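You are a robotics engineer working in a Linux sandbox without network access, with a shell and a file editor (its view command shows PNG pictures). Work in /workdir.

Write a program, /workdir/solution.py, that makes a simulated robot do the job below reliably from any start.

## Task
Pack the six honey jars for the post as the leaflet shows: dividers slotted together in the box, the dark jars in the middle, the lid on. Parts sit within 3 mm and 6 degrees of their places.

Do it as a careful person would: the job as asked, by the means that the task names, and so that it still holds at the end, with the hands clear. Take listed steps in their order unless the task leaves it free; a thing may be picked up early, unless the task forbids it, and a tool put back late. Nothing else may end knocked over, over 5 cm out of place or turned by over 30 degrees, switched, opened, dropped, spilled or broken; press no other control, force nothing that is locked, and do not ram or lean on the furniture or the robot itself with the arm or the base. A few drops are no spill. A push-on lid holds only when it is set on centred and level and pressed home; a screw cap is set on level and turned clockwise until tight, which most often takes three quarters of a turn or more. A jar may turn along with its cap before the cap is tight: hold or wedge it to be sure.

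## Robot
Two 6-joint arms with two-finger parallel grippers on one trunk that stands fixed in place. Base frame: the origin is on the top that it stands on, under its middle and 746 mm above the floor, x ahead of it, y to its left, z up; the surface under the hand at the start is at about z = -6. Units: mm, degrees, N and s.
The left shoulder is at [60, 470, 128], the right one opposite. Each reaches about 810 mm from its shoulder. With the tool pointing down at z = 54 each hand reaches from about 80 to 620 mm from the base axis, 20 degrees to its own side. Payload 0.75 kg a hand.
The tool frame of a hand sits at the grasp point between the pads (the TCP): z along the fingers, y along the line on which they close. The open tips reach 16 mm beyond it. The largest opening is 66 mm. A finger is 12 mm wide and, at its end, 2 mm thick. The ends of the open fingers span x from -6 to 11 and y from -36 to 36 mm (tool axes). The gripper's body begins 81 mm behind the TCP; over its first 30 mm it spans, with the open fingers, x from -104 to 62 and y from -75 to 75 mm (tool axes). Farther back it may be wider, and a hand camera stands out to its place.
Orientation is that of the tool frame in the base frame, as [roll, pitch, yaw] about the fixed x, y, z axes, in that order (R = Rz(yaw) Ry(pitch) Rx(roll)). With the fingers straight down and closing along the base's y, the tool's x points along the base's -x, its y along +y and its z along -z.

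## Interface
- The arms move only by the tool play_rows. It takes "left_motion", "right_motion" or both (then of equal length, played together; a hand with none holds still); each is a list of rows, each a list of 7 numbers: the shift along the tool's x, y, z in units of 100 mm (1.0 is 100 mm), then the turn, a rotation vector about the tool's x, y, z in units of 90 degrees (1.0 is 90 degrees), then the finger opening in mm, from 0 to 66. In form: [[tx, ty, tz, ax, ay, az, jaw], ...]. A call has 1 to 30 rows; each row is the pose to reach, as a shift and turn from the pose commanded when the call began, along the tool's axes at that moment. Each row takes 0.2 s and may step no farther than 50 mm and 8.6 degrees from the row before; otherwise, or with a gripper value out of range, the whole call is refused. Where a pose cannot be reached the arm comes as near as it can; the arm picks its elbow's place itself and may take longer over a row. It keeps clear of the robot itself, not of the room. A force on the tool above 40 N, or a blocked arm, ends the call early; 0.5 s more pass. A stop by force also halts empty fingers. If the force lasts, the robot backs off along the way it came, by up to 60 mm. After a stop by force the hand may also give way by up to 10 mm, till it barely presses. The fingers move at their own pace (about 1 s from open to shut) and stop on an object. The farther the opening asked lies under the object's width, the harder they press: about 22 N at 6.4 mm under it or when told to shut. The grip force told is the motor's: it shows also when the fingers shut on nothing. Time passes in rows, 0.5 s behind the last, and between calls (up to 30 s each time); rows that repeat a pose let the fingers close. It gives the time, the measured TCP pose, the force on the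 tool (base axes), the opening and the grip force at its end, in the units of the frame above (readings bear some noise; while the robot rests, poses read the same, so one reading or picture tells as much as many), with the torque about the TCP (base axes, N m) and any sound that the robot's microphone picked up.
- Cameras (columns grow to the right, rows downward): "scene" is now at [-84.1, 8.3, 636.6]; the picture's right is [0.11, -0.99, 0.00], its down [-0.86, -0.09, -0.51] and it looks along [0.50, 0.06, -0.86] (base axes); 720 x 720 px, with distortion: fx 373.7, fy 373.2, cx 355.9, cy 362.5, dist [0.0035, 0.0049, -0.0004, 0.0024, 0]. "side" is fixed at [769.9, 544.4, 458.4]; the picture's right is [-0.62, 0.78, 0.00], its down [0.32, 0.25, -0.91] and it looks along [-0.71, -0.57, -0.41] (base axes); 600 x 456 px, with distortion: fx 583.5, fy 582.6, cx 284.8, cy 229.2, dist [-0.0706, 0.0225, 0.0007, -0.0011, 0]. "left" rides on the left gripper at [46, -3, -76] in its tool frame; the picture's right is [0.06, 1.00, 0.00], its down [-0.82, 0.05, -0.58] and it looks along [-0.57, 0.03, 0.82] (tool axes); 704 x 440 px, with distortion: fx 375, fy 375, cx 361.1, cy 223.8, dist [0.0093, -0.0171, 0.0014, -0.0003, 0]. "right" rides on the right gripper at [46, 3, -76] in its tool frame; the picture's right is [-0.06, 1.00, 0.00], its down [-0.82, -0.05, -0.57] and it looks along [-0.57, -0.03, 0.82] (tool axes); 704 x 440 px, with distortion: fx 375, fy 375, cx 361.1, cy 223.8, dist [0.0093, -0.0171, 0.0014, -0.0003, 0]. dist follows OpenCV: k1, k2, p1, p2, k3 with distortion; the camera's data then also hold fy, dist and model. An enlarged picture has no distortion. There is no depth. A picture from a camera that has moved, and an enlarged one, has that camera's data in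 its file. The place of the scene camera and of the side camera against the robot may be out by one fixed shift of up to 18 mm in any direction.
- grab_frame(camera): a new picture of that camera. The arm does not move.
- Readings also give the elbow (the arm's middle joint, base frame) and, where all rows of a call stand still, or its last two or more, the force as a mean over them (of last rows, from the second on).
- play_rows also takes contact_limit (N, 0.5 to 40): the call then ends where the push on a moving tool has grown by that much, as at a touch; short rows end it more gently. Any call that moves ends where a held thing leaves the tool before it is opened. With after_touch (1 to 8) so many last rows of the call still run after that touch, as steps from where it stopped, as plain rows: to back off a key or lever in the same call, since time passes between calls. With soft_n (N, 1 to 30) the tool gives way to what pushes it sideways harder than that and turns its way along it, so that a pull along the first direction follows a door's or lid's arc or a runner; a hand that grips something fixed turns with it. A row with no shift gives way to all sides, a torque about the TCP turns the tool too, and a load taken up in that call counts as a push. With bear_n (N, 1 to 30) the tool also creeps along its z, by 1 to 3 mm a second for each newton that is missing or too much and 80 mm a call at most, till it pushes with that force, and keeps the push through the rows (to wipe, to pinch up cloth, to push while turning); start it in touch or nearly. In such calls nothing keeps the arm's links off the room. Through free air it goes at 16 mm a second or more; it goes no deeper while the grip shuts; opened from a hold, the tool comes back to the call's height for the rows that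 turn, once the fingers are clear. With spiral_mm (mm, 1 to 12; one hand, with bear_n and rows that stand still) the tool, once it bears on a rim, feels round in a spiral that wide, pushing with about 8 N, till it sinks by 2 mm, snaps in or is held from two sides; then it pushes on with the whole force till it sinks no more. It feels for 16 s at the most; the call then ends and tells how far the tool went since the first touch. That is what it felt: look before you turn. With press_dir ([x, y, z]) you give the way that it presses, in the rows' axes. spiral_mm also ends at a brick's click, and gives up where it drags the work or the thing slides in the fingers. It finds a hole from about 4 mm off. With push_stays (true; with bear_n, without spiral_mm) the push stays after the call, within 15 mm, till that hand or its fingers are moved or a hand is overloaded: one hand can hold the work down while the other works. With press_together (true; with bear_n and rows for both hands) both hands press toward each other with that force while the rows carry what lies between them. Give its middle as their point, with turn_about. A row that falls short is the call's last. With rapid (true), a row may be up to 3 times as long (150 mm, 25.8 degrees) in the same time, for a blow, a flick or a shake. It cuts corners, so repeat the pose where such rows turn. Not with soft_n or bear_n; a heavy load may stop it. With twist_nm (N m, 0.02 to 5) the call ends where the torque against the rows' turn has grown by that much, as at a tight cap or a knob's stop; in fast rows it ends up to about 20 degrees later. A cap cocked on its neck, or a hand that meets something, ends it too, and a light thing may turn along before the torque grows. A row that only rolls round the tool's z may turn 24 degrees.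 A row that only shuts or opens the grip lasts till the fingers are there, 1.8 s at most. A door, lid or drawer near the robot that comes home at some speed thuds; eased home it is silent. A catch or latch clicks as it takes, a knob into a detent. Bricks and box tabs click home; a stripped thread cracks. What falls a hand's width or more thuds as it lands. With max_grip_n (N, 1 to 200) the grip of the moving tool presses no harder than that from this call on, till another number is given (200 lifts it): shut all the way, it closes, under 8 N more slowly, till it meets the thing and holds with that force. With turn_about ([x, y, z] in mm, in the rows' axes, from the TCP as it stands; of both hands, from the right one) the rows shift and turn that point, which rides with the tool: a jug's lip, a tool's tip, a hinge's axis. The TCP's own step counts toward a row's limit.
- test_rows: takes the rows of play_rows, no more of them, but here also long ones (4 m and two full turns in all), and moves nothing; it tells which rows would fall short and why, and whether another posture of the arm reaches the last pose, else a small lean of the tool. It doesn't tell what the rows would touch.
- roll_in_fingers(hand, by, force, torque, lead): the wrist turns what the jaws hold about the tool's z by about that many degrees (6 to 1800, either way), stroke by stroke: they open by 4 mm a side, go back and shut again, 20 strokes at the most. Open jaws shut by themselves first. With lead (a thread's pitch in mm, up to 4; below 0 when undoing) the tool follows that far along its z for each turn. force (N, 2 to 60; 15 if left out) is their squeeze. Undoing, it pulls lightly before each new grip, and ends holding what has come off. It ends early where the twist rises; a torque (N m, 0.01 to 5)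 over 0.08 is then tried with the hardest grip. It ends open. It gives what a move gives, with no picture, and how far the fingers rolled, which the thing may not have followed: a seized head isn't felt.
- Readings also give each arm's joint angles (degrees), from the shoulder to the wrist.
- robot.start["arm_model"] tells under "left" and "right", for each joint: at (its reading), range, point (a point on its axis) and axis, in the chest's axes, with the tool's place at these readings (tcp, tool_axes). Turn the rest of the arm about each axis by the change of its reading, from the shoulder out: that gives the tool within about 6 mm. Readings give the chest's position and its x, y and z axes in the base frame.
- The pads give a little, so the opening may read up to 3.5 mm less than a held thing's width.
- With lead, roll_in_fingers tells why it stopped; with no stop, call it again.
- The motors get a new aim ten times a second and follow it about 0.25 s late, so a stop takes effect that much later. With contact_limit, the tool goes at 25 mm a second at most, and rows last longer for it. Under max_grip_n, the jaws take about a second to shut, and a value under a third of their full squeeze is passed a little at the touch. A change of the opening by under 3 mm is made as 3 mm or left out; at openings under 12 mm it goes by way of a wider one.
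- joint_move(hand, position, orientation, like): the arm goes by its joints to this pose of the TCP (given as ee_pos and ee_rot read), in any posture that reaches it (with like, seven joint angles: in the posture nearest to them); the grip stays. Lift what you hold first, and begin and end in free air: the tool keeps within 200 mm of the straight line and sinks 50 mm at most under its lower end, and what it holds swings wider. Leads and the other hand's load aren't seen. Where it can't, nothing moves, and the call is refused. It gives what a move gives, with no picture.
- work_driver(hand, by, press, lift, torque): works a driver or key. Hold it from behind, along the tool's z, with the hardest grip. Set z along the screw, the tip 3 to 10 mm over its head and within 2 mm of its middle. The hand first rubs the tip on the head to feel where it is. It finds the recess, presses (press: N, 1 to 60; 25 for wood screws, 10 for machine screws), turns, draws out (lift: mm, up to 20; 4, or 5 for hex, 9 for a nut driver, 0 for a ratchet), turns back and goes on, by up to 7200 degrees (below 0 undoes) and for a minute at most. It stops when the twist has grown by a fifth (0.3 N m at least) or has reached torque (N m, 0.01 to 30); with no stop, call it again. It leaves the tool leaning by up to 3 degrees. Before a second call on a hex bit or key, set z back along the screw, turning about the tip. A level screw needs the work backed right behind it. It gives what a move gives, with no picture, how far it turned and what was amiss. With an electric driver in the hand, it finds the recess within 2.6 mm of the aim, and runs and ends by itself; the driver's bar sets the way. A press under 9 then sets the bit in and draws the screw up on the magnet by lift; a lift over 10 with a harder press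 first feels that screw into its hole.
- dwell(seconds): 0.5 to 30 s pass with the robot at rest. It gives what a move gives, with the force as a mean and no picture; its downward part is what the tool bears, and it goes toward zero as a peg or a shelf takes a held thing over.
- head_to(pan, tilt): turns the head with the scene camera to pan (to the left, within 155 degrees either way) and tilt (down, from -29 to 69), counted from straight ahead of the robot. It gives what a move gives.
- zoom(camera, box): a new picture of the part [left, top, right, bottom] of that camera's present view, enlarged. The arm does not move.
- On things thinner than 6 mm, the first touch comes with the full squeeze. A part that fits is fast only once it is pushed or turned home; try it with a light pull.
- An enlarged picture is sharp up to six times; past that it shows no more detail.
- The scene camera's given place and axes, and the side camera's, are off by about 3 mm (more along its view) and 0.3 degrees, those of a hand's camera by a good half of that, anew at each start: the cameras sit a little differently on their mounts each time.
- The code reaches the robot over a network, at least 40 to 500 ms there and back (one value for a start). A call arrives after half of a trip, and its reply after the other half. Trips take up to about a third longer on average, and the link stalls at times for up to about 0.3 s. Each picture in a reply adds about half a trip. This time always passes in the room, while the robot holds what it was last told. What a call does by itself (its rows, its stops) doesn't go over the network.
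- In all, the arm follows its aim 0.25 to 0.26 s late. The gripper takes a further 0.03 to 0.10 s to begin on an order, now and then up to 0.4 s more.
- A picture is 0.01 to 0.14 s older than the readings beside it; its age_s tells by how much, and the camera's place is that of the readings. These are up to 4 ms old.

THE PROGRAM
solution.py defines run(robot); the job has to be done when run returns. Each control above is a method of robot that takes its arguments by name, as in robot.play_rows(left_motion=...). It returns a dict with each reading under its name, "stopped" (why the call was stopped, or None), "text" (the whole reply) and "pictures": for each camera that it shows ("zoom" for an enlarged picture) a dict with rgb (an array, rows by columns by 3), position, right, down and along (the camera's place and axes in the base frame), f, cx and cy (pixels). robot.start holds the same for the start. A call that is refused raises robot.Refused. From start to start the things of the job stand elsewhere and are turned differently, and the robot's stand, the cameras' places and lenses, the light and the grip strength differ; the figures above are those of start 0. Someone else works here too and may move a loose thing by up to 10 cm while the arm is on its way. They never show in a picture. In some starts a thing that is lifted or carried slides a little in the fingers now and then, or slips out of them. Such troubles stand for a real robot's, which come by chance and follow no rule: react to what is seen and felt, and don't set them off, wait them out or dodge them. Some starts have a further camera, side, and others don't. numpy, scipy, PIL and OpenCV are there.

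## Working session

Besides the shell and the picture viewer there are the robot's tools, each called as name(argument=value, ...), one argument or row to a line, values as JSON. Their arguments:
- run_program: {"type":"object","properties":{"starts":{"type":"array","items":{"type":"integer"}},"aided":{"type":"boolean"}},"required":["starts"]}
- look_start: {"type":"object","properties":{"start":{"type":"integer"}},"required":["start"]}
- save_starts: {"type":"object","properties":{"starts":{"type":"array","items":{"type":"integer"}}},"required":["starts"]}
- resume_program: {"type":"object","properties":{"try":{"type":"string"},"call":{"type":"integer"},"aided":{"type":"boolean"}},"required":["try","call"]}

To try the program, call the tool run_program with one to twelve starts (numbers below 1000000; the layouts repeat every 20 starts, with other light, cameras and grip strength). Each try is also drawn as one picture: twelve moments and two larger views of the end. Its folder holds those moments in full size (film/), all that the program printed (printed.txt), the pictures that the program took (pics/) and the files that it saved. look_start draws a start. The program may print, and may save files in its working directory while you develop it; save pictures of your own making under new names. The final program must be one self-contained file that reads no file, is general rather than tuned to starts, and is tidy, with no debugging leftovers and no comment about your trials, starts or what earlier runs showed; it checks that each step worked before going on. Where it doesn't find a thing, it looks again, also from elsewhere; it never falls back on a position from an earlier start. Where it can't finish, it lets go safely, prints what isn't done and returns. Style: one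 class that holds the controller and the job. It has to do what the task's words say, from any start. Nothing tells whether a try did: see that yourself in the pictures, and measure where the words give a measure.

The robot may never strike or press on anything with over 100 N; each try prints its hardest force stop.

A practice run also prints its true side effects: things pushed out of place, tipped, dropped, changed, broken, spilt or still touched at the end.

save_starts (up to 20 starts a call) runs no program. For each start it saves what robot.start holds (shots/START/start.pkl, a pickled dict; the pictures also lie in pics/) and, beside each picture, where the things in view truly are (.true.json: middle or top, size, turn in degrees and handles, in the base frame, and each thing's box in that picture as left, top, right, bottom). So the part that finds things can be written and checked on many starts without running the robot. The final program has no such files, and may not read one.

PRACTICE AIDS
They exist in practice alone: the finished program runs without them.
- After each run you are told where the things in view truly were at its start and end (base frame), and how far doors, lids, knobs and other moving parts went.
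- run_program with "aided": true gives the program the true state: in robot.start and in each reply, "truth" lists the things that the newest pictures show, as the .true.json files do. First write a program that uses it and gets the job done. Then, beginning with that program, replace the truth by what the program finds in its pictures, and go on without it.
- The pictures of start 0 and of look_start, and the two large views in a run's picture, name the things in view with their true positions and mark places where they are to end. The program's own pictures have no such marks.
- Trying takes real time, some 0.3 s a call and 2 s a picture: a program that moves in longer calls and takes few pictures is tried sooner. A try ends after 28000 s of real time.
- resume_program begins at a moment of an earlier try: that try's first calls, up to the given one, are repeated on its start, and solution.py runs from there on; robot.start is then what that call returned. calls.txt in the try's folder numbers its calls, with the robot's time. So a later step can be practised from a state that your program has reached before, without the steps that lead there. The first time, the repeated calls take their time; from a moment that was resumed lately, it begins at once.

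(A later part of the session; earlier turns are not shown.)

```bash
cd /workdir && cat src/00_head.py src/10_shapes.py src/20_class.py
```

```text
"""Packs six honey jars into a gift box: dividers, dark jars, light jars, lid.

The arms are too soft to be trusted blind, so every part, and each hand, is located by
fitting the edges of its known shape to camera pictures. All poses live in the frame of
the scene camera ("world"); a running estimate of each arm's error maps them to the
frame of the motor readings. Units: mm, degrees, N.
"""
import itertools
from types import SimpleNamespace

import cv2
import numpy as np
from scipy.ndimage import gaussian_filter1d
from scipy.spatial.transform import Rotation

X, Y, Z = np.eye(3)
HANDS = ("left", "right")
SIDE = {"left": 1, "right": -1}

# The parts. Each has its origin in the middle of its underside and its length along x.
BOX_L, BOX_W, BOX_H = 167.0, 115.0, 40.0
WALL, LINER, FLOOR, GROOVE, PITCH = 3.0, 4.0, 4.0, 4.2, 52.0
LONG_L, SHORT_L, CARD_T, CARD_H = 159.0, 107.0, 3.0, 36.0
LID_L, LID_W, LID_H, FIN_L, FIN_T, FIN_TOP = 177.0, 125.0, 49.0, 90.0, 6.0, 77.0
JAR_R, JAR_H, CAP_R, CAP_H = 23.0, 66.0, 19.2, 13.0
BOARD_L, BOARD_W, BOARD_T, RACK_PITCH = 200.0, 290.0, 8.0, 50.0

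# How the inner side of an edge differs from the outer, as weights on the log of R, G, B.
WARMER = np.array([1.0, 0.0, -1.0]) / 0.3
GREENER = np.array([-1.0, 1.0, 0.0]) / 0.3
BRIGHTER = np.ones(3) / 3 / 0.18
DARKER = -BRIGHTER
UNLIKE = np.zeros(3)

# Colours relative to the grey top: mean and spread of log brightness, log R/B and log G/R.
COLOURS = {
    "card": ((-0.5, 0.88, -0.31), (0.8, 0.2, 0.08)),
    "wood": ((-0.25, 0.5, -0.18), (0.6, 0.12, 0.08)),
    "green": ((-0.9, -0.05, 0.39), (0.8, 0.25, 0.15)),
    "gold": ((0.0, 1.15, -0.2), (0.6, 0.25, 0.08)),
    "black": ((-0.9, -0.04, 0.0), (0.45, 0.15, 0.08)),
    "label": ((-0.35, 0.33, -0.11), (0.35, 0.15, 0.08)),
    "amber": ((-0.75, 1.45, -0.46), (0.5, 0.45, 0.12)),
    "brown": ((-1.3, 0.5, -0.28), (0.5, 0.4, 0.18)),
    "grey": ((-0.1, 0.0, 0.0), (0.7, 0.15, 0.08)),
}

# The hand, in tool axes. A finger's y counts from its pad.
PAD = np.array([1.5, 0.0, 8.0])
FINGER_WEDGE = np.array([[7, 0, 17], [7, 2, 16], [-2, 0, 17], [16, 25, -32], [16, 6, -32], [-27, 7, -52],
                         [-2, 20, -55]], float)
FINGER_KNUCKLE = np.array([[23, 8, -43], [23, 27, -42], [20, 34, -44], [14, 36, -47], [1, 39, -57],
                           [3, 7, -57]], float)
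FINGER_OUTLINE = (((7.3, 3.0, 17.8), (14.7, 18.6, -18.5), X),
                  ((-2.1, 0.1, 16.7), (-23.2, 5.9, -41.9), -Y),
                  ((5.7, 0.1, 16.8), (-2.6, 0.1, 16.7), -Y))
HAND_BLOCKS = (((-32, -78, -112), (32, 78, -68)), ((-45, -40, -215), (35, 40, -100)),
               ((-112, -25, -160), (-30, 25, -85)), ((30, -14, -112), (64, 14, -76)))
JOINTS = [0, 1, 3, 4, 5, 6]
SHOULDER, ELBOW, WRIST_BEND, WRIST_ROLL = 1, 2, 4, 5
STRETCHED = 22.0  # elbow angle under which the arm counts as out of reach
OPEN = 66.0
ROW_UNITS = np.array([100, 100, 100, 90, 90, 90])
SCATTER = np.array([0.35, 0.35, 0.35, 0.12, 0.12, 0.12])  # of the pose that the motors aim at
REMAINDER = np.array([0.8, 0.8, 0.8, 0.25, 0.25, 0.25])  # pose error that the arm model leaves


# ---------------------------------------------------------------- geometry

def turn(vector):
    """Rotation matrix of a rotation vector in degrees."""
    return cv2.Rodrigues(np.radians(np.array(vector, float)))[0]


def turn_vector(matrix):
    return Rotation.from_matrix(matrix).as_rotvec(degrees=True)


def frame(position=(0, 0, 0), rotation=None):
    pose = np.eye(4)
    pose[:3, 3] = position
    if rotation is not None:
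        pose[:3, :3] = rotation
    return pose


def upright(position, yaw=0.0):
    return frame(position, turn(Z * yaw))


def fingers_down(position, heading=0.0):
    """Tool pose with the fingers down and the hand camera looking along `heading`."""
    return frame(position, turn(Z * heading) @ np.diag([-1.0, 1.0, -1.0]))


def inverse(pose):
    return frame(-pose[:3, :3].T @ pose[:3, 3], pose[:3, :3].T)


def apply(pose, points):
    return np.asarray(points, float) @ pose[:3, :3].T + pose[:3, 3]


def raised(pose, height):
    return frame(Z * height) @ pose


def stepped(pose, step):
    """`pose` after a shift and turn (six numbers) along its own axes."""
    return pose @ frame(step[:3], turn(step[3:]))


def step_between(start, end):
    change = inverse(start) @ end
    return np.r_[change[:3, 3], turn_vector(change[:3, :3])]


def gap_between(start, end):
    """Shift and turn from one pose to another, along the axes they are given in."""
    return np.r_[end[:3, 3] - start[:3, 3], turn_vector(end[:3, :3] @ start[:3, :3].T)]


def yaw_of(pose):
    return np.degrees(np.arctan2(pose[1, 0], pose[0, 0]))


def tilt_of(pose):
    return np.degrees(np.arccos(np.clip(pose[2, 2], -1, 1)))


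def wrapped(angle, period=360.0):
    return (angle + period / 2) % period - period / 2


def unit(vectors):
    return vectors / np.maximum(np.linalg.norm(vectors, axis=-1, keepdims=True), 1e-9)


def dot(a, b):
    return np.sum(a * b, axis=-1)


def corners(low, high):
    return np.array([[x, y, z] for x in (low[0], high[0]) for y in (low[1], high[1])
                     for z in (low[2], high[2])], float)


def wires(vertices, count):
    """Points along the lines between all pairs of `vertices`."""
    a, b = np.triu_indices(len(vertices), 1)
    return np.linspace(vertices[a], vertices[b], count).reshape(-1, 3)


def distance_to_block(points, low, high):
    """Distance of the nearest point from an axis-aligned block; below zero inside it."""
    beyond = np.maximum(low - points, points - high)
    return np.min(np.linalg.norm(np.maximum(beyond, 0), axis=1) + np.minimum(beyond.max(1), 0))


def hits_block(origin, ends, low, high):
    """Which of the segments from `origin` to `ends` pass through an axis-aligned block."""
    way = ends - origin
    way = np.where(np.abs(way) < 1e-9, 1e-9, way)
    a, b = (low - origin) / way, (high - origin) / way
    enter, leave = np.minimum(a, b).max(1), np.maximum(a, b).min(1)
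    return (enter < leave) & (enter < 1) & (leave > 0)


# ---------------------------------------------------------------- shapes

def edge(start, end, face, other, crease, outline, radius=0.0, spacing=7.0):
    """Samples along the straight edge between two faces, given by their normals.

    `crease` is the contrast of `face` against `other`, and `outline` the contrast of the
    part against its background; None leaves that case out. A row holds the point, half
    the sample's length, both normals, both contrasts and the radius of the rounding.
    """
    start, end = np.array(start, float), np.array(end, float)
    count = max(1, round(np.linalg.norm(end - start) / spacing))
    half = (end - start) / count / 2
    contrasts = [np.full(3, np.nan) if c is None else c for c in (crease, outline)]
    return [np.concatenate([start + (2 * i + 1) * half, half, face, other, *contrasts, [radius]])
            for i in range(count)]


def compass(count):
    angles = np.arange(count) * 2 * np.pi / count
    return np.c_[np.cos(angles), np.sin(angles), np.zeros(count)]


def ring(height, radius, slopes, crease, outline, rounding=0.0):
    """Samples round a circular edge; `slopes` are the elevations of its faces' normals."""
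    rows = []
    for out in compass(40):
        point, half = out * radius + Z * height, np.cross(Z, out) * 1.2
        face, other = (out * np.cos(s) + Z * np.sin(s) for s in np.radians(slopes))
        rows += edge(point - half, point + half, face, other, crease, outline, rounding)
    return rows


def block_edges(length, width, height, outline, radius=0.0, spacing=7.0):
    rows = []
    for along, out, a, b in ((X, Y, length / 2, width / 2), (Y, X, width / 2, length / 2)):
        for s in (1, -1):
            p, q = s * b * out - (a - 3) * along, s * b * out + (a - 3) * along
            rows += edge(p + Z * height, q + Z * height, Z, s * out, BRIGHTER, outline, radius, spacing)
            rows += edge(p, q, -Z, s * out, None, outline, radius, spacing)
    for sx in (1, -1):
        for sy in (1, -1):
            corner = np.array([sx * length / 2, sy * width / 2, 0])
            rows += edge(corner + Z * 3, corner + Z * (height - 3), sx * X, sy * Y, None, outline, radius, spacing)
    return rows


def block(length, width, bottom, top, x=0.0, y=0.0):
    return (np.array([x - length / 2, y - width / 2, bottom]),
            np.array([x + length / 2, y + width / 2, top]))


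def border(length, width, height):
    """Points round a level rectangle."""
    steps = np.linspace(-0.5, 0.5, 6)[:-1]
    half = [[t * length, -width / 2] for t in steps] + [[length / 2, t * width] for t in steps]
    return np.array([[s * x, s * y, height] for x, y in half for s in (1, -1)])


def patch(points, colour, normals=Z, present=True):
    """Surface points that show a colour (or, with `present` false, must not show it)."""
    return SimpleNamespace(points=points, normals=np.broadcast_to(normals, points.shape), colour=colour,
                           present=present)


def shape(rows, blocks=(), patches=(), flanks=()):
    """A part's looks: `blocks` fill it, to hide what is behind; `flanks` are cylinder sides."""
    return SimpleNamespace(edges=np.array(rows), blocks=blocks, patches=patches, flanks=flanks)


def box_shape():
    rows = block_edges(BOX_L, BOX_W, BOX_H, WARMER, 0.6)
    blocks = [block(BOX_L, BOX_W, 0, FLOOR)]
    thick = WALL + LINER
    for s in (1, -1):
        blocks.append(block(BOX_L, thick, 0, BOX_H, y=s * (BOX_W - thick) / 2))
        blocks.append(block(thick, BOX_W, 0, BOX_H, x=s * (BOX_L - thick) / 2))
        for along, out, reach, depth, grooves in (
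                (X, s * Y, BOX_L / 2 - thick, BOX_W / 2 - thick, (-PITCH / 2, PITCH / 2)),
                (Y, s * X, BOX_W / 2 - thick, BOX_L / 2 - thick, (0.0,))):
            top = out * depth + Z * BOX_H
            stops = (-reach, *grooves, reach)
            for a, b in zip(stops, stops[1:]):
                rows += edge(top + along * (a + 5), top + along * (b - 5), Z, -out, BRIGHTER, BRIGHTER, 1.2, 10)
            for groove in grooves:
                for side in (1, -1):
                    lip = top + along * (groove + side * GROOVE / 2)
                    rows += edge(lip + out, lip + out * 3, Z, -side * along, BRIGHTER, BRIGHTER, 1.2, 1)
                    rows += edge(lip - Z * 4, lip - Z * 32, -out, -side * along, BRIGHTER, BRIGHTER, 1.2)
    patches = [patch(border(BOX_L - 8, BOX_W - 8, BOX_H), "card"),
               patch(border(BOX_L + 28, BOX_W + 28, BOX_H / 2), "card", present=False)]
    return shape(rows, blocks, patches)


def card_shape(length, notches):
    """A divider whose top edge is broken at `notches`."""
    rows = []
    stops = [-length / 2 + 2, *(n + s * (GROOVE / 2 + 2) for n in notches for s in (-1, 1)), length / 2 - 2]
    for a, b in zip(stops[::2], stops[1::2]):
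        for s in (1, -1):
            y = s * CARD_T / 2
            rows += edge([a + 1, y, CARD_H], [b - 1, y, CARD_H], Z, s * Y, BRIGHTER, UNLIKE, spacing=5)
            rows += edge([a + 1, y, 0], [b - 1, y, 0], -Z, s * Y, None, UNLIKE)
        for x, out in ((a, -X), (b, X)):
            rows += edge([x, -1, CARD_H], [x, 1, CARD_H], Z, unit(Z + out), BRIGHTER, UNLIKE, spacing=0.7)
    for sx in (1, -1):
        for sy in (1, -1):
            end = np.array([sx * length / 2, sy * CARD_T / 2, 0])
            rows += edge(end + Z * 3, end + Z * (CARD_H - 3), sx * X, sy * Y, None, UNLIKE, spacing=6)
    return shape(rows, [block(length, CARD_T, 0, CARD_H)])


def lid_shape():
    rows = block_edges(LID_L, LID_W, LID_H, GREENER, 0.6)
    for s in (1, -1):
        y = s * FIN_T / 2
        rows += edge([-30, y, FIN_TOP], [30, y, FIN_TOP], Z, s * Y, BRIGHTER, None)
    patches = [patch(border(LID_L - 10, LID_W - 10, LID_H), "green"),
               patch(border(LID_L + 40, LID_W + 40, LID_H / 2), "green", present=False)]
    return shape(rows, [block(LID_L, LID_W, 0, LID_H), block(FIN_L, FIN_T, LID_H, FIN_TOP)], patches)


def jar_shape(cap, honey, against_label):
    rows = ring(JAR_H, CAP_R, (90, 0), None, UNLIKE, 1.2) + ring(JAR_H - CAP_H, CAP_R, (-90, 0), None, UNLIKE)
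    rows += ring(34, JAR_R, (2, -2), against_label, None) + ring(14, JAR_R, (-2, 2), against_label, None)
    flanks = [(CAP_R, z) for z in (56, 59, 62)] + [(JAR_R, z) for z in range(10, 40, 5)]
    blocks = [block(a * r, b * r, 0, top) for r, top in ((JAR_R, 44), (CAP_R, JAR_H))
              for a, b in ((1.84, 0.76), (1.41, 1.41), (0.76, 1.84))]
    out = compass(12)
    patches = [patch(np.vstack([out * 15 + Z * JAR_H, out * CAP_R + Z * 60]), cap, np.vstack([[Z] * 12, out])),
               patch(out * JAR_R + Z * 24, "label", out), patch(out * JAR_R + Z * 43, honey, out)]
    return shape(rows, blocks, patches, flanks)


def board_shape():
    patches = [patch(border(BOARD_L - 12, BOARD_W - 12, BOARD_T), "grey", present=False),
               patch(border(BOARD_L - 12, BOARD_W - 12, BOARD_T), "wood"),
               patch(border(BOARD_L + 14, BOARD_W + 14, BOARD_T), "wood", present=False)]
    return shape(block_edges(BOARD_L, BOARD_W, BOARD_T, WARMER, 1.0, 14), patches=patches)


def fingers_shape(opening, eye):
    """The outline of both fingers as the hand's own camera, at `eye`, sees it."""
    rows = []
    for mirror in (np.array([1, 1, 1]), np.array([1, -1, 1])):
        for start, end, out in FINGER_OUTLINE:
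            start, end = (start + Y * opening / 2) * mirror, (end + Y * opening / 2) * mirror
            across = unit(np.cross(eye - start, end - start))
            towards = unit(np.cross(end - start, across))
            across = across * np.sign(across @ (out * mirror))
            rows += edge(start, end, unit(across + towards), unit(across - towards), None, DARKER / 2, spacing=3)
    return shape(rows)


SHAPES = {
    "box": box_shape(),
    "board": board_shape(),
    "long": card_shape(LONG_L, (-PITCH / 2, PITCH / 2)),
    "short": card_shape(SHORT_L, (0.0,)),
    "dark": jar_shape("black", "brown", DARKER),
    "light": jar_shape("gold", "amber", WARMER),
    "lid": lid_shape(),
}
CARDS, JARS = ("long", "short"), ("dark", "light")

# Where each part belongs, in the box's frame and in the leaflet's order.
PLACES = {
    "long divider": upright([0, 0, FLOOR]),
    "short divider 1": upright([-PITCH / 2, 0, FLOOR], 90),
    "short divider 2": upright([PITCH / 2, 0, FLOOR], 90),
    "dark jar 1": upright([0, PITCH / 2, FLOOR]),
    "dark jar 2": upright([0, -PITCH / 2, FLOOR]),
    "light jar 1": upright([PITCH, PITCH / 2, FLOOR]),
    "light jar 2": upright([PITCH, -PITCH / 2, FLOOR]),
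    "light jar 3": upright([-PITCH, PITCH / 2, FLOOR]),
    "light jar 4": upright([-PITCH, -PITCH / 2, FLOOR]),
    "lid on top": upright([0, 0, FLOOR + JAR_H + WALL - LID_H]),
}

# How each kind is handled: the width and height at which it is gripped, the opening to approach
# with, the choice of grips along it and of leans, the height over its seat at which it is clear
# of all that is in the box by then, how well it has to be lined up to go in, and its play there.
CARD_GRIP = dict(size=CARD_T, height=CARD_H - 9, opening=14, leans=range(-30, 31, 10), clearance=52,
                 tolerance=(0.7, 0.25, 2.0, 0.8, 0.6, 0.2), play=(0.5, 0.5, 0.1, 0.5, 0.05, 0.3))
JAR_GRIP = dict(size=2 * CAP_R, height=JAR_H - 6, opening=58, offsets=(0,), leans=(0, -10, -20, -30), clearance=80,
                tolerance=(0.6, 0.6, 2.0, 0.8, 0.8, 4.0), play=(0.7, 0.7, 0.2, 0.1, 0.1, 0))
HANDLING = {
    "long": SimpleNamespace(offsets=(0,), **CARD_GRIP),
    "short": SimpleNamespace(offsets=(-26, -18, 18, 26), **CARD_GRIP),
    "dark": SimpleNamespace(**JAR_GRIP),
    "light": SimpleNamespace(**JAR_GRIP),
    "lid": SimpleNamespace(size=FIN_T, height=FIN_TOP - 12, opening=24, offsets=(0,), leans=range(-30, 31, 10),
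                           clearance=60, tolerance=(0.6, 0.6, 2.0, 0.6, 0.6, 0.4), play=(1, 1, 0.5, 0.2, 0.2, 1)),
}


def kind_of(name):
    return name.split()[0]


def symmetries(name):
    return [upright([0, 0, 0], yaw) for yaw in range(0, 360, 15 if kind_of(name) in JARS else 180)]


class HoneyPacker:
    """The controller and the job. A step that goes wrong raises RuntimeError and is tried anew."""

    def __init__(self, robot):
        self.robot = robot
        self.reading = robot.start
        self.random = np.random.default_rng(0)
        self.pose, self.shape, self.holder, self.covariance = {}, {}, {}, {}
        self.white = {}
        self.overview = None
        self.packed = set()
        self.arm = {hand: self.new_arm(hand) for hand in HANDS}
        self.take_reading(robot.start)
```

```bash
cd /workdir && cat src/25_arm.py
```

```text
    # ------------------------------------------------------------ arm model

    def new_arm(self, hand):
        """An arm's state. Its error has four parts of six numbers: joint offsets, sag per
        lever, the shift and turn of the world against the base, and a local remainder."""
        model = self.robot.start["arm_model"][hand]
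        chest = np.array(self.robot.start["chest position"])
        spread = np.r_[1, 1, 1, 3, 3, 3, 0, 0.6, 0.5, 1, 0.7, 0, 11, 11, 7, 0.3, 0.3, 0.3, REMAINDER]
        return SimpleNamespace(
            zero=np.array(model["at"])[JOINTS], limits=np.array(model["range"])[JOINTS],
            points=np.array(model["point"])[JOINTS] + chest, axes=unit(np.array(model["axis"])[JOINTS]),
            tool=frame(model["tcp"] + chest, Rotation.from_matrix(np.transpose(model["tool_axes"])).as_matrix()),
            error=np.zeros(24), covariance=np.diag(spread ** 2.0), calibrated=False, mount=None,
            aim=self.read_pose(hand), aim_known=False, jaw=OPEN, joints=None, lag=np.zeros(6))

    def read_pose(self, hand):
        rotation = Rotation.from_euler("xyz", self.reading[f"{hand}_ee_rot"], degrees=True)
        return frame(self.reading[f"{hand}_ee_pos"], rotation.as_matrix())

    def width(self, hand):
        return self.reading[f"{hand}_gripper_width"]

    def forward(self, hand, joints):
        """Tool pose, its Jacobian (per degree) and the joints' places for a perfect arm."""
        arm, pose = self.arm[hand], np.eye(4)
        axes, points = np.zeros((2, 6, 3))
        for i, (axis, point, angle) in enumerate(zip(arm.axes, arm.points, joints - arm.zero)):
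            axes[i], points[i] = pose[:3, :3] @ axis, apply(pose, point)
            rotation = turn(axis * angle)
            pose = pose @ frame(point - rotation @ point, rotation)
        pose = pose @ arm.tool
        return pose, np.vstack([np.radians(np.cross(axes, pose[:3, 3] - points)).T, axes.T]), points

    def true_pose(self, hand, joints):
        """World pose of the tool at these joint readings, and its Jacobian."""
        offset, sag, shift, remainder = self.arm[hand].error.reshape(4, 6)
        lever = self.forward(hand, joints)[1][2] / 10
        pose, jacobian, _ = self.forward(hand, joints + offset + sag * lever)
        pose = frame(shift[:3], turn(shift[3:])) @ pose
        return frame(pose[:3, 3] + remainder[:3], turn(remainder[3:]) @ pose[:3, :3]), jacobian

    def solve(self, hand, target, joints, model):
        """Joint angles near `joints` at which `model` gives the pose `target`, or None."""
        joints = np.array(joints, float)
        for _ in range(25):
            pose, jacobian = model(hand, joints)[:2]
            gap = gap_between(pose, target)
            if np.abs(gap).max() < 0.005:
                return joints
            step = np.linalg.solve(jacobian.T @ jacobian + 1e-4 * np.eye(6), jacobian.T @ gap)
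            joints += step * min(1, 25 / np.abs(step).max())
            joints[ELBOW] = max(joints[ELBOW], 3)
        return None

    def joints_for(self, hand, target):
        """Joint readings that bring the tool to a world pose, or None if it is out of reach."""
        arm = self.arm[hand]
        out = target[:3, 3] - 200 * target[:3, 2] - arm.points[0]
        if np.linalg.norm(out) > 630:
            return None
        azimuth = np.degrees(np.arctan2(out[1], out[0]))
        roll = wrapped(np.degrees(np.arctan2(-target[0, 1], target[1, 1])) - azimuth)
        joints = self.solve(hand, target, [-SIDE[hand] * azimuth, 5, 95, 0, 75, SIDE[hand] * roll], self.true_pose)
        if joints is None:
            return None
        joints[WRIST_ROLL] = wrapped(joints[WRIST_ROLL])
        inside = np.all((joints > arm.limits[:, 0] + 4) & (joints < arm.limits[:, 1] - 4))
        return joints if inside and joints[ELBOW] > STRETCHED else None

    def take_reading(self, reply):
        self.reading = reply
        for hand, arm in self.arm.items():
            joints = np.array(reply[f"{hand}_joint angles"])[JOINTS]
            pose, jacobian, _ = self.forward(hand, joints)
            gap = gap_between(pose, self.read_pose(hand))
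            arm.joints = joints + np.linalg.solve(jacobian.T @ jacobian + np.eye(6), jacobian.T @ gap)
            if hand in self.pose:
                travel = gap_between(self.pose[hand], self.true_pose(hand, arm.joints)[0])
                fade = np.r_[np.ones(18), np.full(6, np.exp(-np.linalg.norm(travel * [1, 1, 1, 3, 3, 3]) / 200))]
                arm.error = arm.error * fade
                arm.covariance = arm.covariance * np.outer(fade, fade)
                arm.covariance[18:, 18:] += np.diag((1 - fade[18:] ** 2) * REMAINDER ** 2)
            self.pose[hand] = self.true_pose(hand, arm.joints)[0]

    def error_effect(self, hand):
        """How the tool's pose, along its own axes, depends on the arm's error."""
        pose, jacobian = self.true_pose(hand, self.arm[hand].joints)
        shift = np.eye(6)
        shift[:3, 3:] = np.radians(np.cross(np.eye(3), pose[:3, 3])).T
        effect = np.hstack([jacobian, jacobian * jacobian[2] / 10, shift, np.eye(6)])
        return np.kron(np.eye(2), pose[:3, :3].T) @ effect

    def hand_doubt(self, hand):
        effect = self.error_effect(hand)
        return np.sqrt(np.diag(effect @ self.arm[hand].covariance @ effect.T) + REMAINDER ** 2)

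    def learn_error(self, hand, doubt):
        """Kalman update of the arm's error from the hand pose just fitted with prior `doubt`."""
        arm, effect = self.arm[hand], self.error_effect(hand)
        surprise = step_between(self.true_pose(hand, arm.joints)[0], self.pose[hand])
        sharpness = np.linalg.inv(self.covariance[hand])
        information = sharpness - np.diag(doubt ** -2.0)
        soften = np.linalg.inv(np.eye(6) + information * (REMAINDER / 8) ** 2)
        information, evidence = soften @ information, soften @ sharpness @ surprise
        shared = arm.covariance @ effect.T
        gain = shared @ np.linalg.inv(np.eye(6) + information @ effect @ shared)
        arm.error = arm.error + gain @ evidence
        covariance = arm.covariance - gain @ information @ shared.T
        arm.covariance = (covariance + covariance.T) / 2
        self.pose[hand] = self.true_pose(hand, arm.joints)[0]

    # ------------------------------------------------------------ motion

    def play(self, hand, aims, jaw=None):
        """Sends aims (poses in the frame of the readings) as rows."""
        arm = self.arm[hand]
        arm.jaw = arm.jaw if jaw is None else float(np.clip(jaw, 0, OPEN))
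        path = [arm.aim]
        for aim in aims:
            start, step = path[-1], step_between(path[-1], aim)
            count = int(max(np.linalg.norm(step[:3]) / 48, np.linalg.norm(step[3:]) / 8)) + 1
            path += [stepped(start, step * (i + 1) / count) for i in range(count)]
        for first in range(1, len(path), 18):
            part = path[first:first + 18]
            rows = [[*(step_between(arm.aim, aim) / ROW_UNITS).tolist(), arm.jaw] for aim in part]
            self.take_reading(self.robot.play_rows(**{f"{hand}_motion": rows}))
            arm.aim = part[-1]
            if self.reading["stopped"]:
                arm.aim, arm.aim_known = self.read_pose(hand), False
                raise RuntimeError(f"the {hand} hand was stopped: {self.reading['stopped']}")

    def lead(self, hand, joints, way):
        """How far the joints' aims must lie off to bear the arm's weight and to move it `way`.

        A joint whose `way` is zero is aimed at the middle of its friction, so that it stays put.
        """
        points = self.forward(hand, joints)[2]
        reach = np.linalg.norm((points[WRIST_BEND] - points[SHOULDER])[:2])
        sag = np.array([0, 0.2 - reach / 300, -0.3, 0, -0.05, 0])
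        friction = np.array([0.13, 0.3 + reach / 600, 0.38, 0.17, 0.24, 0.15])
        return sag + self.arm[hand].lag + way * friction

    def drive(self, hand, path, jaw=None, free_air=True):
        """Takes the joints along `path`. In free air, what they fall short is noted for the next move."""
        arm = self.arm[hand]
        before, way, aims = arm.joints, np.zeros(6), []
        for joints in path:
            moving = np.abs(joints - before) > 0.02
            way, before = np.where(moving, np.sign(joints - before), way), np.where(moving, joints, before)
            aims.append(self.forward(hand, joints + self.lead(hand, joints, way))[0])
        self.play(hand, aims, jaw)
        self.log("joints", way, path[-1] - arm.joints, arm.lag, arm.joints[ELBOW])  # DEV
        if free_air:
            short = np.clip(path[-1] - arm.joints, -0.4, 0.4) * (way != 0)
            arm.lag = np.clip(0.95 * arm.lag + 0.25 * short, -0.5, 0.5)

    def move(self, hand, *targets, jaw=None, pace=35.0, free_air=True):
        """Takes the tool in straight lines through world poses, at `pace` mm a row."""
        path, start = [self.arm[hand].joints], self.pose[hand]
        for target in targets:
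            goal = self.joints_for(hand, target)
            if goal is None:
                raise RuntimeError(f"the {hand} hand cannot reach {np.round(target[:3, 3])}")
            spin = SIDE[hand] * ((goal - path[-1])[WRIST_ROLL] - (goal - path[-1])[0])
            lean = turn_vector(turn(-Z * spin) @ target[:3, :3] @ start[:3, :3].T)
            shift = target[:3, 3] - start[:3, 3]
            count = int(max(np.linalg.norm(shift), 5 * np.linalg.norm(lean + Z * spin)) / pace) + 1
            shares = np.arange(1, count + 1) / count
            if target is targets[-1]:
                shares = np.r_[shares[:-1], 1 - 0.4 / count, 1 - 0.1 / count, 1, 1]
            for t in shares:
                pose = frame(start[:3, 3] + t * shift, turn(Z * spin * t) @ turn(lean * t) @ start[:3, :3])
                path.append(self.solve(hand, pose, path[-1], self.true_pose))
                if path[-1] is None:
                    raise RuntimeError(f"the {hand} hand finds no way to {np.round(target[:3, 3])}")
            start = target
        self.drive(hand, path[1:], jaw, free_air)

    def joint_effect(self, hand, name):
        """Shift and turn of the tool or of a held thing, in world axes, per degree of each joint."""
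        jacobian = self.true_pose(hand, self.arm[hand].joints)[1]
        lever = self.world(name)[:3, 3] - self.pose[hand][:3, 3]
        jacobian[:3] += np.radians(np.cross(jacobian[3:].T, lever)).T
        return jacobian

    def settle(self, hand, name, target, tolerance, hover=0.0, rounds=15):
        """Creeps till the tool, or the held thing `name`, is within `tolerance` of a pose.

        With `hover` it ends that much higher, where a `dip` will take it through the pose.
        """
        arm, tolerance = self.arm[hand], np.array(tolerance, float)
        local = np.kron(np.eye(2), target[:3, :3].T) / tolerance[:, None]
        for done in range(rounds + 1):
            jacobian = self.joint_effect(hand, name)
            swing = jacobian[:, SHOULDER] / jacobian[2, SHOULDER]
            weigh = local @ (np.eye(6) - (hover > 0) * np.outer(swing - np.eye(6)[2], np.eye(6)[2]))
            miss, effect = weigh @ (gap_between(self.world(name), target) + hover * swing), weigh @ jacobian
            self.log("settle", miss * tolerance)  # DEV
            if np.abs(miss).max() < 1 + 0.04 * done:
                return True
            # Each joint that moves adds its own scatter, so only those that pay are used.
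            scatter = np.linalg.inv(self.joint_effect(hand, hand)) * SCATTER
            options = []
            for choice in range(1, 64):
                part = effect * ((choice >> np.arange(6)) & 1)
                step = np.linalg.solve(part.T @ part + 0.05 * np.eye(6), part.T @ miss)
                cost = np.sum((miss - part @ step) ** 2) + 0.5 * np.sum(part ** 2 @ scatter ** 2)
                options.append((cost + 0.05 * step @ step, choice, step))
            if done < rounds:
                self.drive(hand, [arm.joints + min(options)[2]] * 2)
        return False

    def dip(self, hand, name, depth):
        """Goes down by the shoulder alone, which keeps the alignment of all other joints."""
        step = -depth / self.joint_effect(hand, name)[2, SHOULDER]
        self.drive(hand, [self.arm[hand].joints + np.eye(6)[SHOULDER] * step * t for t in (0.5, 1, 1)], free_air=False)

    def fix_aim(self, hand):
        """Rows count from the last aim; a move by the joints, in free air, makes sure of it."""
        arm = self.arm[hand]
        if not arm.aim_known:
            angles = Rotation.from_matrix(arm.aim[:3, :3]).as_euler("xyz", degrees=True)
            self.take_reading(self.robot.joint_move(hand=hand, position=arm.aim[:3, 3].tolist(),
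                                                    orientation=angles.tolist(),
                                                    like=list(self.reading[f"{hand}_joint angles"])))
            arm.aim_known, arm.lag = True, np.zeros(6)

    def set_jaw(self, hand, opening, rows=5):
        self.play(hand, [self.arm[hand].aim] * rows, opening)

    def park(self, hand):
        """Takes a hand up and aside, out of the scene camera's view of the work."""
        home = fingers_down([250, SIDE[hand] * 400, 210], -SIDE[hand] * 50)
        if np.linalg.norm(home[:3, 3] - self.pose[hand][:3, 3]) > 50:
            self.move(hand, home, pace=45)
        self.fix_aim(hand)
```

```bash
cd /workdir && cat src/50_job.py
```

```text
    # ------------------------------------------------------------ looking

    def survey(self):
        """With the hands aside, finds the box and sees which places in it are filled."""
        self.overview = self.view_of(self.robot.grab_frame(camera="scene")["pictures"]["scene"])
        self.forget(*(name for name in self.held_by(None) if name != "box"))
        view = self.find_box()
        for name in reversed(PLACES):
            kind, pose = kind_of(name), self.pose["box"] @ PLACES[name]
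            if self.holder.get(name) in HANDS or ("lid on top" in self.packed and kind != "lid"):
                continue
            if kind in CARDS and name in self.packed and any(kind_of(n) in JARS for n in self.packed):
                continue
            self.forget(name)
            self.packed.discard(name)
            if kind not in CARDS and self.likeness(view, kind, pose[:3, :3], pose[:3, 3], 1)[0] < 0.4:
                continue
            doubt = [0.7, 0.4, 1.5, 0.7, 1, 0.3] if kind in CARDS else [1.5, 1.5, 2, 1, 1, kind == "lid"]
            if self.confirm(view, name, pose, doubt, "box", least=0.5):
                miss = step_between(PLACES[name], self.pose[name])
                self.log("in box", name, miss)  # DEV
                if abs(miss[2]) < 5 and np.linalg.norm(miss[3:]) < 4:
                    self.remember(name, pose, "box")
                    self.fit([(view, [name])], {name: HANDLING[kind].play})
                    self.packed.add(name)

    def calibrate(self, hand):
        """First look with a hand: where its camera sits, and how far the arm is off."""
        arm, side = self.arm[hand], SIDE[hand]
        for aside, height in ((130, 170), (90, 140), (170, 200)):
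            middle = self.pose["box"][:3, 3]
            spot = [max(middle[0], 170), middle[1] + side * aside, self.level() + height]
            self.move(hand, fingers_down(spot, -side * 90), jaw=OPEN)
            picture = self.robot.grab_frame(camera=hand)["pictures"][hand]
            view = self.view_of(picture, hand)
            view.clear[:] = True
            self.remember("fingers", self.pose[hand], hand, fingers_shape(self.width(hand), arm.mount[:3, 3]))
            if self.fit([(view, ["fingers"])], {"fingers": [2, 2, 2, 0, 0, 0]})[hand, "fingers"][0] > 0.6:
                arm.mount = inverse(self.pose["fingers"]) @ arm.mount
            self.forget("fingers")
            view, expected = self.view_of(picture, hand), self.pose[hand]
            doubt = self.hand_doubt(hand)
            quality = self.fit([(view, list(self.shape))], {hand: doubt}, tries=160)
            if self.overall(quality.values()) > 0.6 and quality[hand, "box"][1] > 40:
                self.learn_error(hand, doubt)
                arm.calibrated = True
                return
            self.pose[hand] = expected
        raise RuntimeError(f"the {hand} hand's camera does not find the box")

    @staticmethod
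    def overall(qualities):
        """Share of matched samples among the things that were found at all."""
        found = [(share, count) for share, count in qualities if count]
        return sum(count for _, count in found) / max(1, sum(count / share for share, count in found))

    def look_at_part(self, hand, name):
        """Refines the poses of the hand and of the loose part under it."""
        view, doubt, expected = self.hand_view(hand), self.hand_doubt(hand), self.pose[hand]
        kind = kind_of(name)
        loose = [1, 0.7, 0.5, 0.7, 0.2, 0.4] if kind in CARDS else [1.5, 1.5, 1.5, 0.3, 0.3, 0.5 * (kind == "lid")]
        share, count = self.fit([(view, list(self.shape))], {hand: doubt, name: loose})[hand, name]
        if share < 0.5 or count < 12:
            self.pose[hand] = expected
            raise RuntimeError(f"the {kind} part is no longer where it was seen")
        self.learn_error(hand, doubt)

    def look_at_load(self, hand, name, slip=1.0):
        """Refines the poses of the box, the hand and the part in it, from both cameras."""
        self.check_grip(hand, name)
        names = [n for n in self.shape if n == "box" or self.holder[n]]
        sightings = [(self.hand_view(hand), names), (self.box_view(), names)]
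        doubt, before = self.hand_doubt(hand), dict(self.pose)
        grip = np.array([2, 0.4, 2, 0.3, 2, 0.3] if kind_of(name) not in JARS else [2, 1, 2, 1, 2, 0])
        for moved, slid in ((1, slip), (8, 4)):
            free = {hand: doubt, name: grip * [slid, 1, slid, 1, slid, 1],
                    "box": [moved, moved, 0.1, 0.03, 0.03, 0.7 * moved],
                    **{n: HANDLING[kind_of(n)].play for n in self.held_by("box")}}
            quality = self.fit(sightings, free, tries=24 if moved == 1 else 80)
            box, part = (self.overall([quality[hand, n], quality["scene", n]]) for n in ("box", name))
            if box > 0.6 and part > 0.5:
                self.learn_error(hand, doubt)
                return
            self.pose.update(before)
        raise RuntimeError("the box has moved" if box <= 0.6 else f"the {name} has shifted in the fingers")

    # ------------------------------------------------------------ handling parts

    def holds(self, hand, name):
        size = HANDLING[kind_of(name)].size
        self.log("grip", self.width(hand), self.reading[f"{hand}_grip_force"])  # DEV
        return max(size - 4.5, 0.6) < self.width(hand) < size + 3

    def check_grip(self, hand, name):
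        if not self.holds(hand, name):
            raise RuntimeError(f"the {hand} hand does not hold the {name}")

    def strain(self, hand, pose, lift):
        """Cost of working at a tool pose and above it: grows near the arm's limits and the trunk."""
        joints, lifted = self.joints_for(hand, pose), self.joints_for(hand, raised(pose, lift))
        if joints is None or lifted is None:
            return np.inf
        trunk = apply(inverse(pose), np.arange(60, 400, 20)[:, None] * Z)
        room = min(distance_to_block(trunk, *np.array(part)) for part in HAND_BLOCKS)
        return (max(0, 65 - joints[ELBOW]) ** 2 / 25 + 2 * max(0, 34 - lifted[ELBOW]) + max(0, 55 - room)
                + max(0, abs(joints[WRIST_ROLL]) - 60) / 8 + max(0, 30 - joints[WRIST_BEND]))

    def crowding(self, pose, opening, name):
        """Cost of the hand coming near any thing but `name` at a tool pose."""
        finger = np.vstack([wires(FINGER_WEDGE, 16), FINGER_KNUCKLE]) + Y * opening / 2
        points = apply(pose, np.vstack([finger, finger * [1, -1, 1],
                                        *(wires(corners(*part)[1::2], 8) for part in HAND_BLOCKS)]))
        room = points[:, 2].min() - self.level()
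        for other, model in self.shape.items():
            if other != name and np.linalg.norm((self.world(other) - pose)[:2, 3]) < 250:
                local = apply(inverse(self.world(other)), points)
                room = min([room, *(distance_to_block(local, *part) for part in model.blocks)])
        return max(0, 7 - room) ** 2

    def plan(self, name, place):
        """Chooses the hand, its grip (a tool pose in the part's frame) and the part's seat in the box."""
        kind = kind_of(name)
        how = HANDLING[kind]
        spins = symmetries(name)
        ends = ((self.world(name), how.opening, 70), (self.pose["box"] @ PLACES[place], how.size + 8, how.clearance))
        options = []
        for hand, offset, lean in itertools.product(HANDS, how.offsets, how.leans):
            grip = fingers_down([offset, 0, how.height]) @ frame(rotation=turn(Y * lean)) @ frame(-PAD)
            take, put = ([self.strain(hand, pose @ spin @ grip, lift) for spin in spins] for pose, _, lift in ends)
            if np.isinf(min(take) + min(put)):
                continue
            take, put = ([cost if np.isinf(cost) else cost + self.crowding(pose @ spin @ grip, opening, name)
                          for cost, spin in zip(costs, spins)] for costs, (pose, opening, _) in zip((take, put), ends))
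            for (a, first), (b, second) in itertools.product(zip(take, spins), zip(put, spins)):
                swing = abs(wrapped(yaw_of(ends[1][0] @ second) - yaw_of(ends[0][0] @ first)))
                cost = a + b + swing / 60 + abs(lean) / 3 + abs(offset) / 4 + (offset > 0)
                options.append((cost, len(options), hand, first @ grip, PLACES[place] @ second @ inverse(first)))
        if not options:
            raise RuntimeError(f"no hand reaches both the {place} and its place")
        self.log("plan", place, min(options)[:3], yaw_of(ends[0][0] @ min(options)[3]) + 180, tilt_of(min(options)[3]), min(options)[3][:3, 3])  # DEV
        return min(options)[2:]

    def pick(self, hand, name, grip, place):
        """Takes a loose part; from then on it goes by the name of its place."""
        opening = HANDLING[kind_of(name)].opening
        above = raised(self.world(name) @ grip, 55)
        self.move(hand, raised(above, max(0, self.level() + 125 - above[2, 3])), above, jaw=max(opening, 36))
        self.look_at_part(hand, name)
        self.move(hand, raised(self.world(name) @ grip, 26), jaw=opening, pace=15)
        self.settle(hand, hand, raised(self.world(name) @ grip, 26), [2, 1.2, 3, 1, 1, 1], rounds=4)
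        self.look_at_part(hand, name)
        self.move(hand, self.world(name) @ grip, pace=8)
        if not self.settle(hand, hand, self.world(name) @ grip, [1.3, 0.6, 1.3, 0.7, 1, 0.7], rounds=6):
            if np.linalg.norm(step_between(self.pose[hand], self.world(name) @ grip)[:3]) > 3.5:
                raise RuntimeError(f"the fingers do not get round the {place}")
        self.set_jaw(hand, 0)
        self.remember(place, self.world(name), hand)
        self.pose[place][1, 3] = 0
        self.forget(name)
        self.check_grip(hand, place)

    def tool_for(self, name, seat, height):
        """The tool pose that holds a part `height` over its seat in the box."""
        return self.pose["box"] @ raised(seat, height) @ inverse(self.pose[name])

    def carry(self, hand, name, seat):
        kind = kind_of(name)
        rise = max(20, self.level() + (66 if kind in CARDS else 88) - self.world(name)[2, 3])
        start, end = raised(self.pose[hand], rise), self.tool_for(name, seat, HANDLING[kind].clearance)
        self.move(hand, raised(self.pose[hand], 20), pace=8, free_air=False)
        self.check_grip(hand, name)
        way = [start, raised(end, max(0, start[2, 3] - end[2, 3])), end]
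        self.move(hand, *(pose for pose in way if self.joints_for(hand, pose) is not None), pace=25)

    def height_over(self, name, seat):
        """How far the highest corner of a part's underside is above its seat."""
        low, high = SHAPES[kind_of(name)].blocks[0]
        self.log("miss", step_between(self.pose["box"] @ seat, self.world(name)), self.reading[f"{self.holder[name]}_wrist_force"])  # DEV
        return apply(inverse(self.pose["box"] @ seat) @ self.world(name), corners(low, high)[::2])[:, 2].max()

    def insert(self, hand, name, seat):
        """Lines a held part up just over the rim, dips it in and takes it down to its seat."""
        kind, rim = kind_of(name), BOX_H - seat[2, 3]
        how = HANDLING[kind]
        self.look_at_load(hand, name, slip=2)
        if kind not in CARDS:
            self.settle(hand, name, self.pose["box"] @ raised(seat, how.clearance), [1.5, 1.5, 4, 1.5, 1.5, 2])
        for _ in range(6):
            self.move(hand, self.tool_for(name, seat, rim + 7), pace=8)
            self.look_at_load(hand, name)
            self.settle(hand, name, self.pose["box"] @ raised(seat, rim - 1), how.tolerance, hover=5)
            self.dip(hand, name, self.height_over(name, seat) - rim + 6)
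            self.look_at_load(hand, name)
            if self.height_over(name, seat) < rim - 2.5:
                break
        else:
            raise RuntimeError(f"the {name} does not go in")
        for push in (4, 10, 16):
            self.move(hand, self.tool_for(name, seat, 5), pace=5, free_air=False)
            if kind not in CARDS:
                self.look_at_load(hand, name)
                self.settle(hand, name, self.pose["box"] @ seat, how.tolerance, hover=4, rounds=6)
            self.dip(hand, name, min(self.height_over(name, seat), 8) + push)
            self.look_at_load(hand, name)
            if self.height_over(name, seat) < 1.5 + push / 8:
                return
        raise RuntimeError(f"the {name} does not go down to its seat")

    def release(self, hand, name):
        """Stops pressing, opens the fingers a little and draws them out upward."""
        self.drive(hand, [self.arm[hand].joints], free_air=False)
        self.remember(name, self.world(name), "box")
        self.set_jaw(hand, HANDLING[kind_of(name)].size + 8, rows=4)
        self.move(hand, raised(self.pose[hand], 28), pace=10, free_air=False)
        self.retreat(hand)

    def retreat(self, hand):
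        """Lifts the hand over everything, drawing it towards its shoulder where it must."""
        pose = raised(self.pose[hand], max(0, self.level() + 135 + 25 * len(self.held_by(hand)) - self.pose[hand][2, 3]))
        inward = unit((self.arm[hand].points[0] - pose[:3, 3]) * [1, 1, 0])
        for back in range(0, 100, 10):
            if self.joints_for(hand, frame(inward * back) @ pose) is not None:
                self.move(hand, frame(inward * back) @ pose)
                return

    def clear_hands(self):
        """Brings both hands aside, whatever they were doing; a part that is held stays held."""
        for hand in HANDS:
            self.forget(*(name for name in self.held_by(hand) if not self.holds(hand, name)))
            if not self.held_by(hand) and self.arm[hand].jaw == 0:
                self.set_jaw(hand, self.width(hand) + 10)
            if "box" in self.pose and self.pose[hand][2, 3] < self.level() + 130 + 20 * len(self.held_by(hand)):
                self.retreat(hand)
            self.park(hand)

    def fetch(self, place):
        """Finds and picks up the part for a place; returns the hand and the part's seat."""
        kind = kind_of(place)
        if kind in JARS:
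            names = [name for jar in JARS for name in self.find_jars(
                jar, sum(kind_of(p) == jar and p not in self.packed for p in PLACES))]
        else:
            names = self.find_lid() + self.find_cards()
        names = [name for name in names if kind_of(name) == kind]
        if not names:
            raise RuntimeError(f"the {place} is not to be seen")
        hand, grip, seat = self.plan(names[0], place)
        if not self.arm[hand].calibrated:
            self.calibrate(hand)
            hand, grip, seat = self.plan(names[0], place)
        self.pick(hand, names[0], grip, place)
        return hand, seat

    def pack(self, place):
        hand = self.holder.get(place)
        if hand in HANDS:
            seats = [PLACES[place] @ spin for spin in symmetries(place)]
            seat = min(seats, key=lambda s: self.strain(hand, self.tool_for(place, s, 0), 60)
                       + self.crowding(self.tool_for(place, s, 0), self.width(hand) + 9, place))
        else:
            hand, seat = self.fetch(place)
        self.carry(hand, place, seat)
        self.insert(hand, place, seat)
        self.release(hand, place)

    def run(self):
        setbacks = 0
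        for _ in range(30):
            try:
                self.clear_hands()
                self.survey()
                missing = [place for place in PLACES if place not in self.packed]
                if not missing:
                    print("The jars are packed and the lid is on.")
                    return
                self.log("=====", missing[0])  # DEV
                self.pack((self.held_by("left") + self.held_by("right") + missing)[0])
                setbacks = 0
            except (RuntimeError, self.robot.Refused) as trouble:
                print(f"Setback: {trouble}")
                setbacks += 1
                if setbacks == 3:
                    break
        print("Not done:", ", ".join(place for place in PLACES if place not in self.packed))


def run(robot):
    HoneyPacker(robot).run()
```

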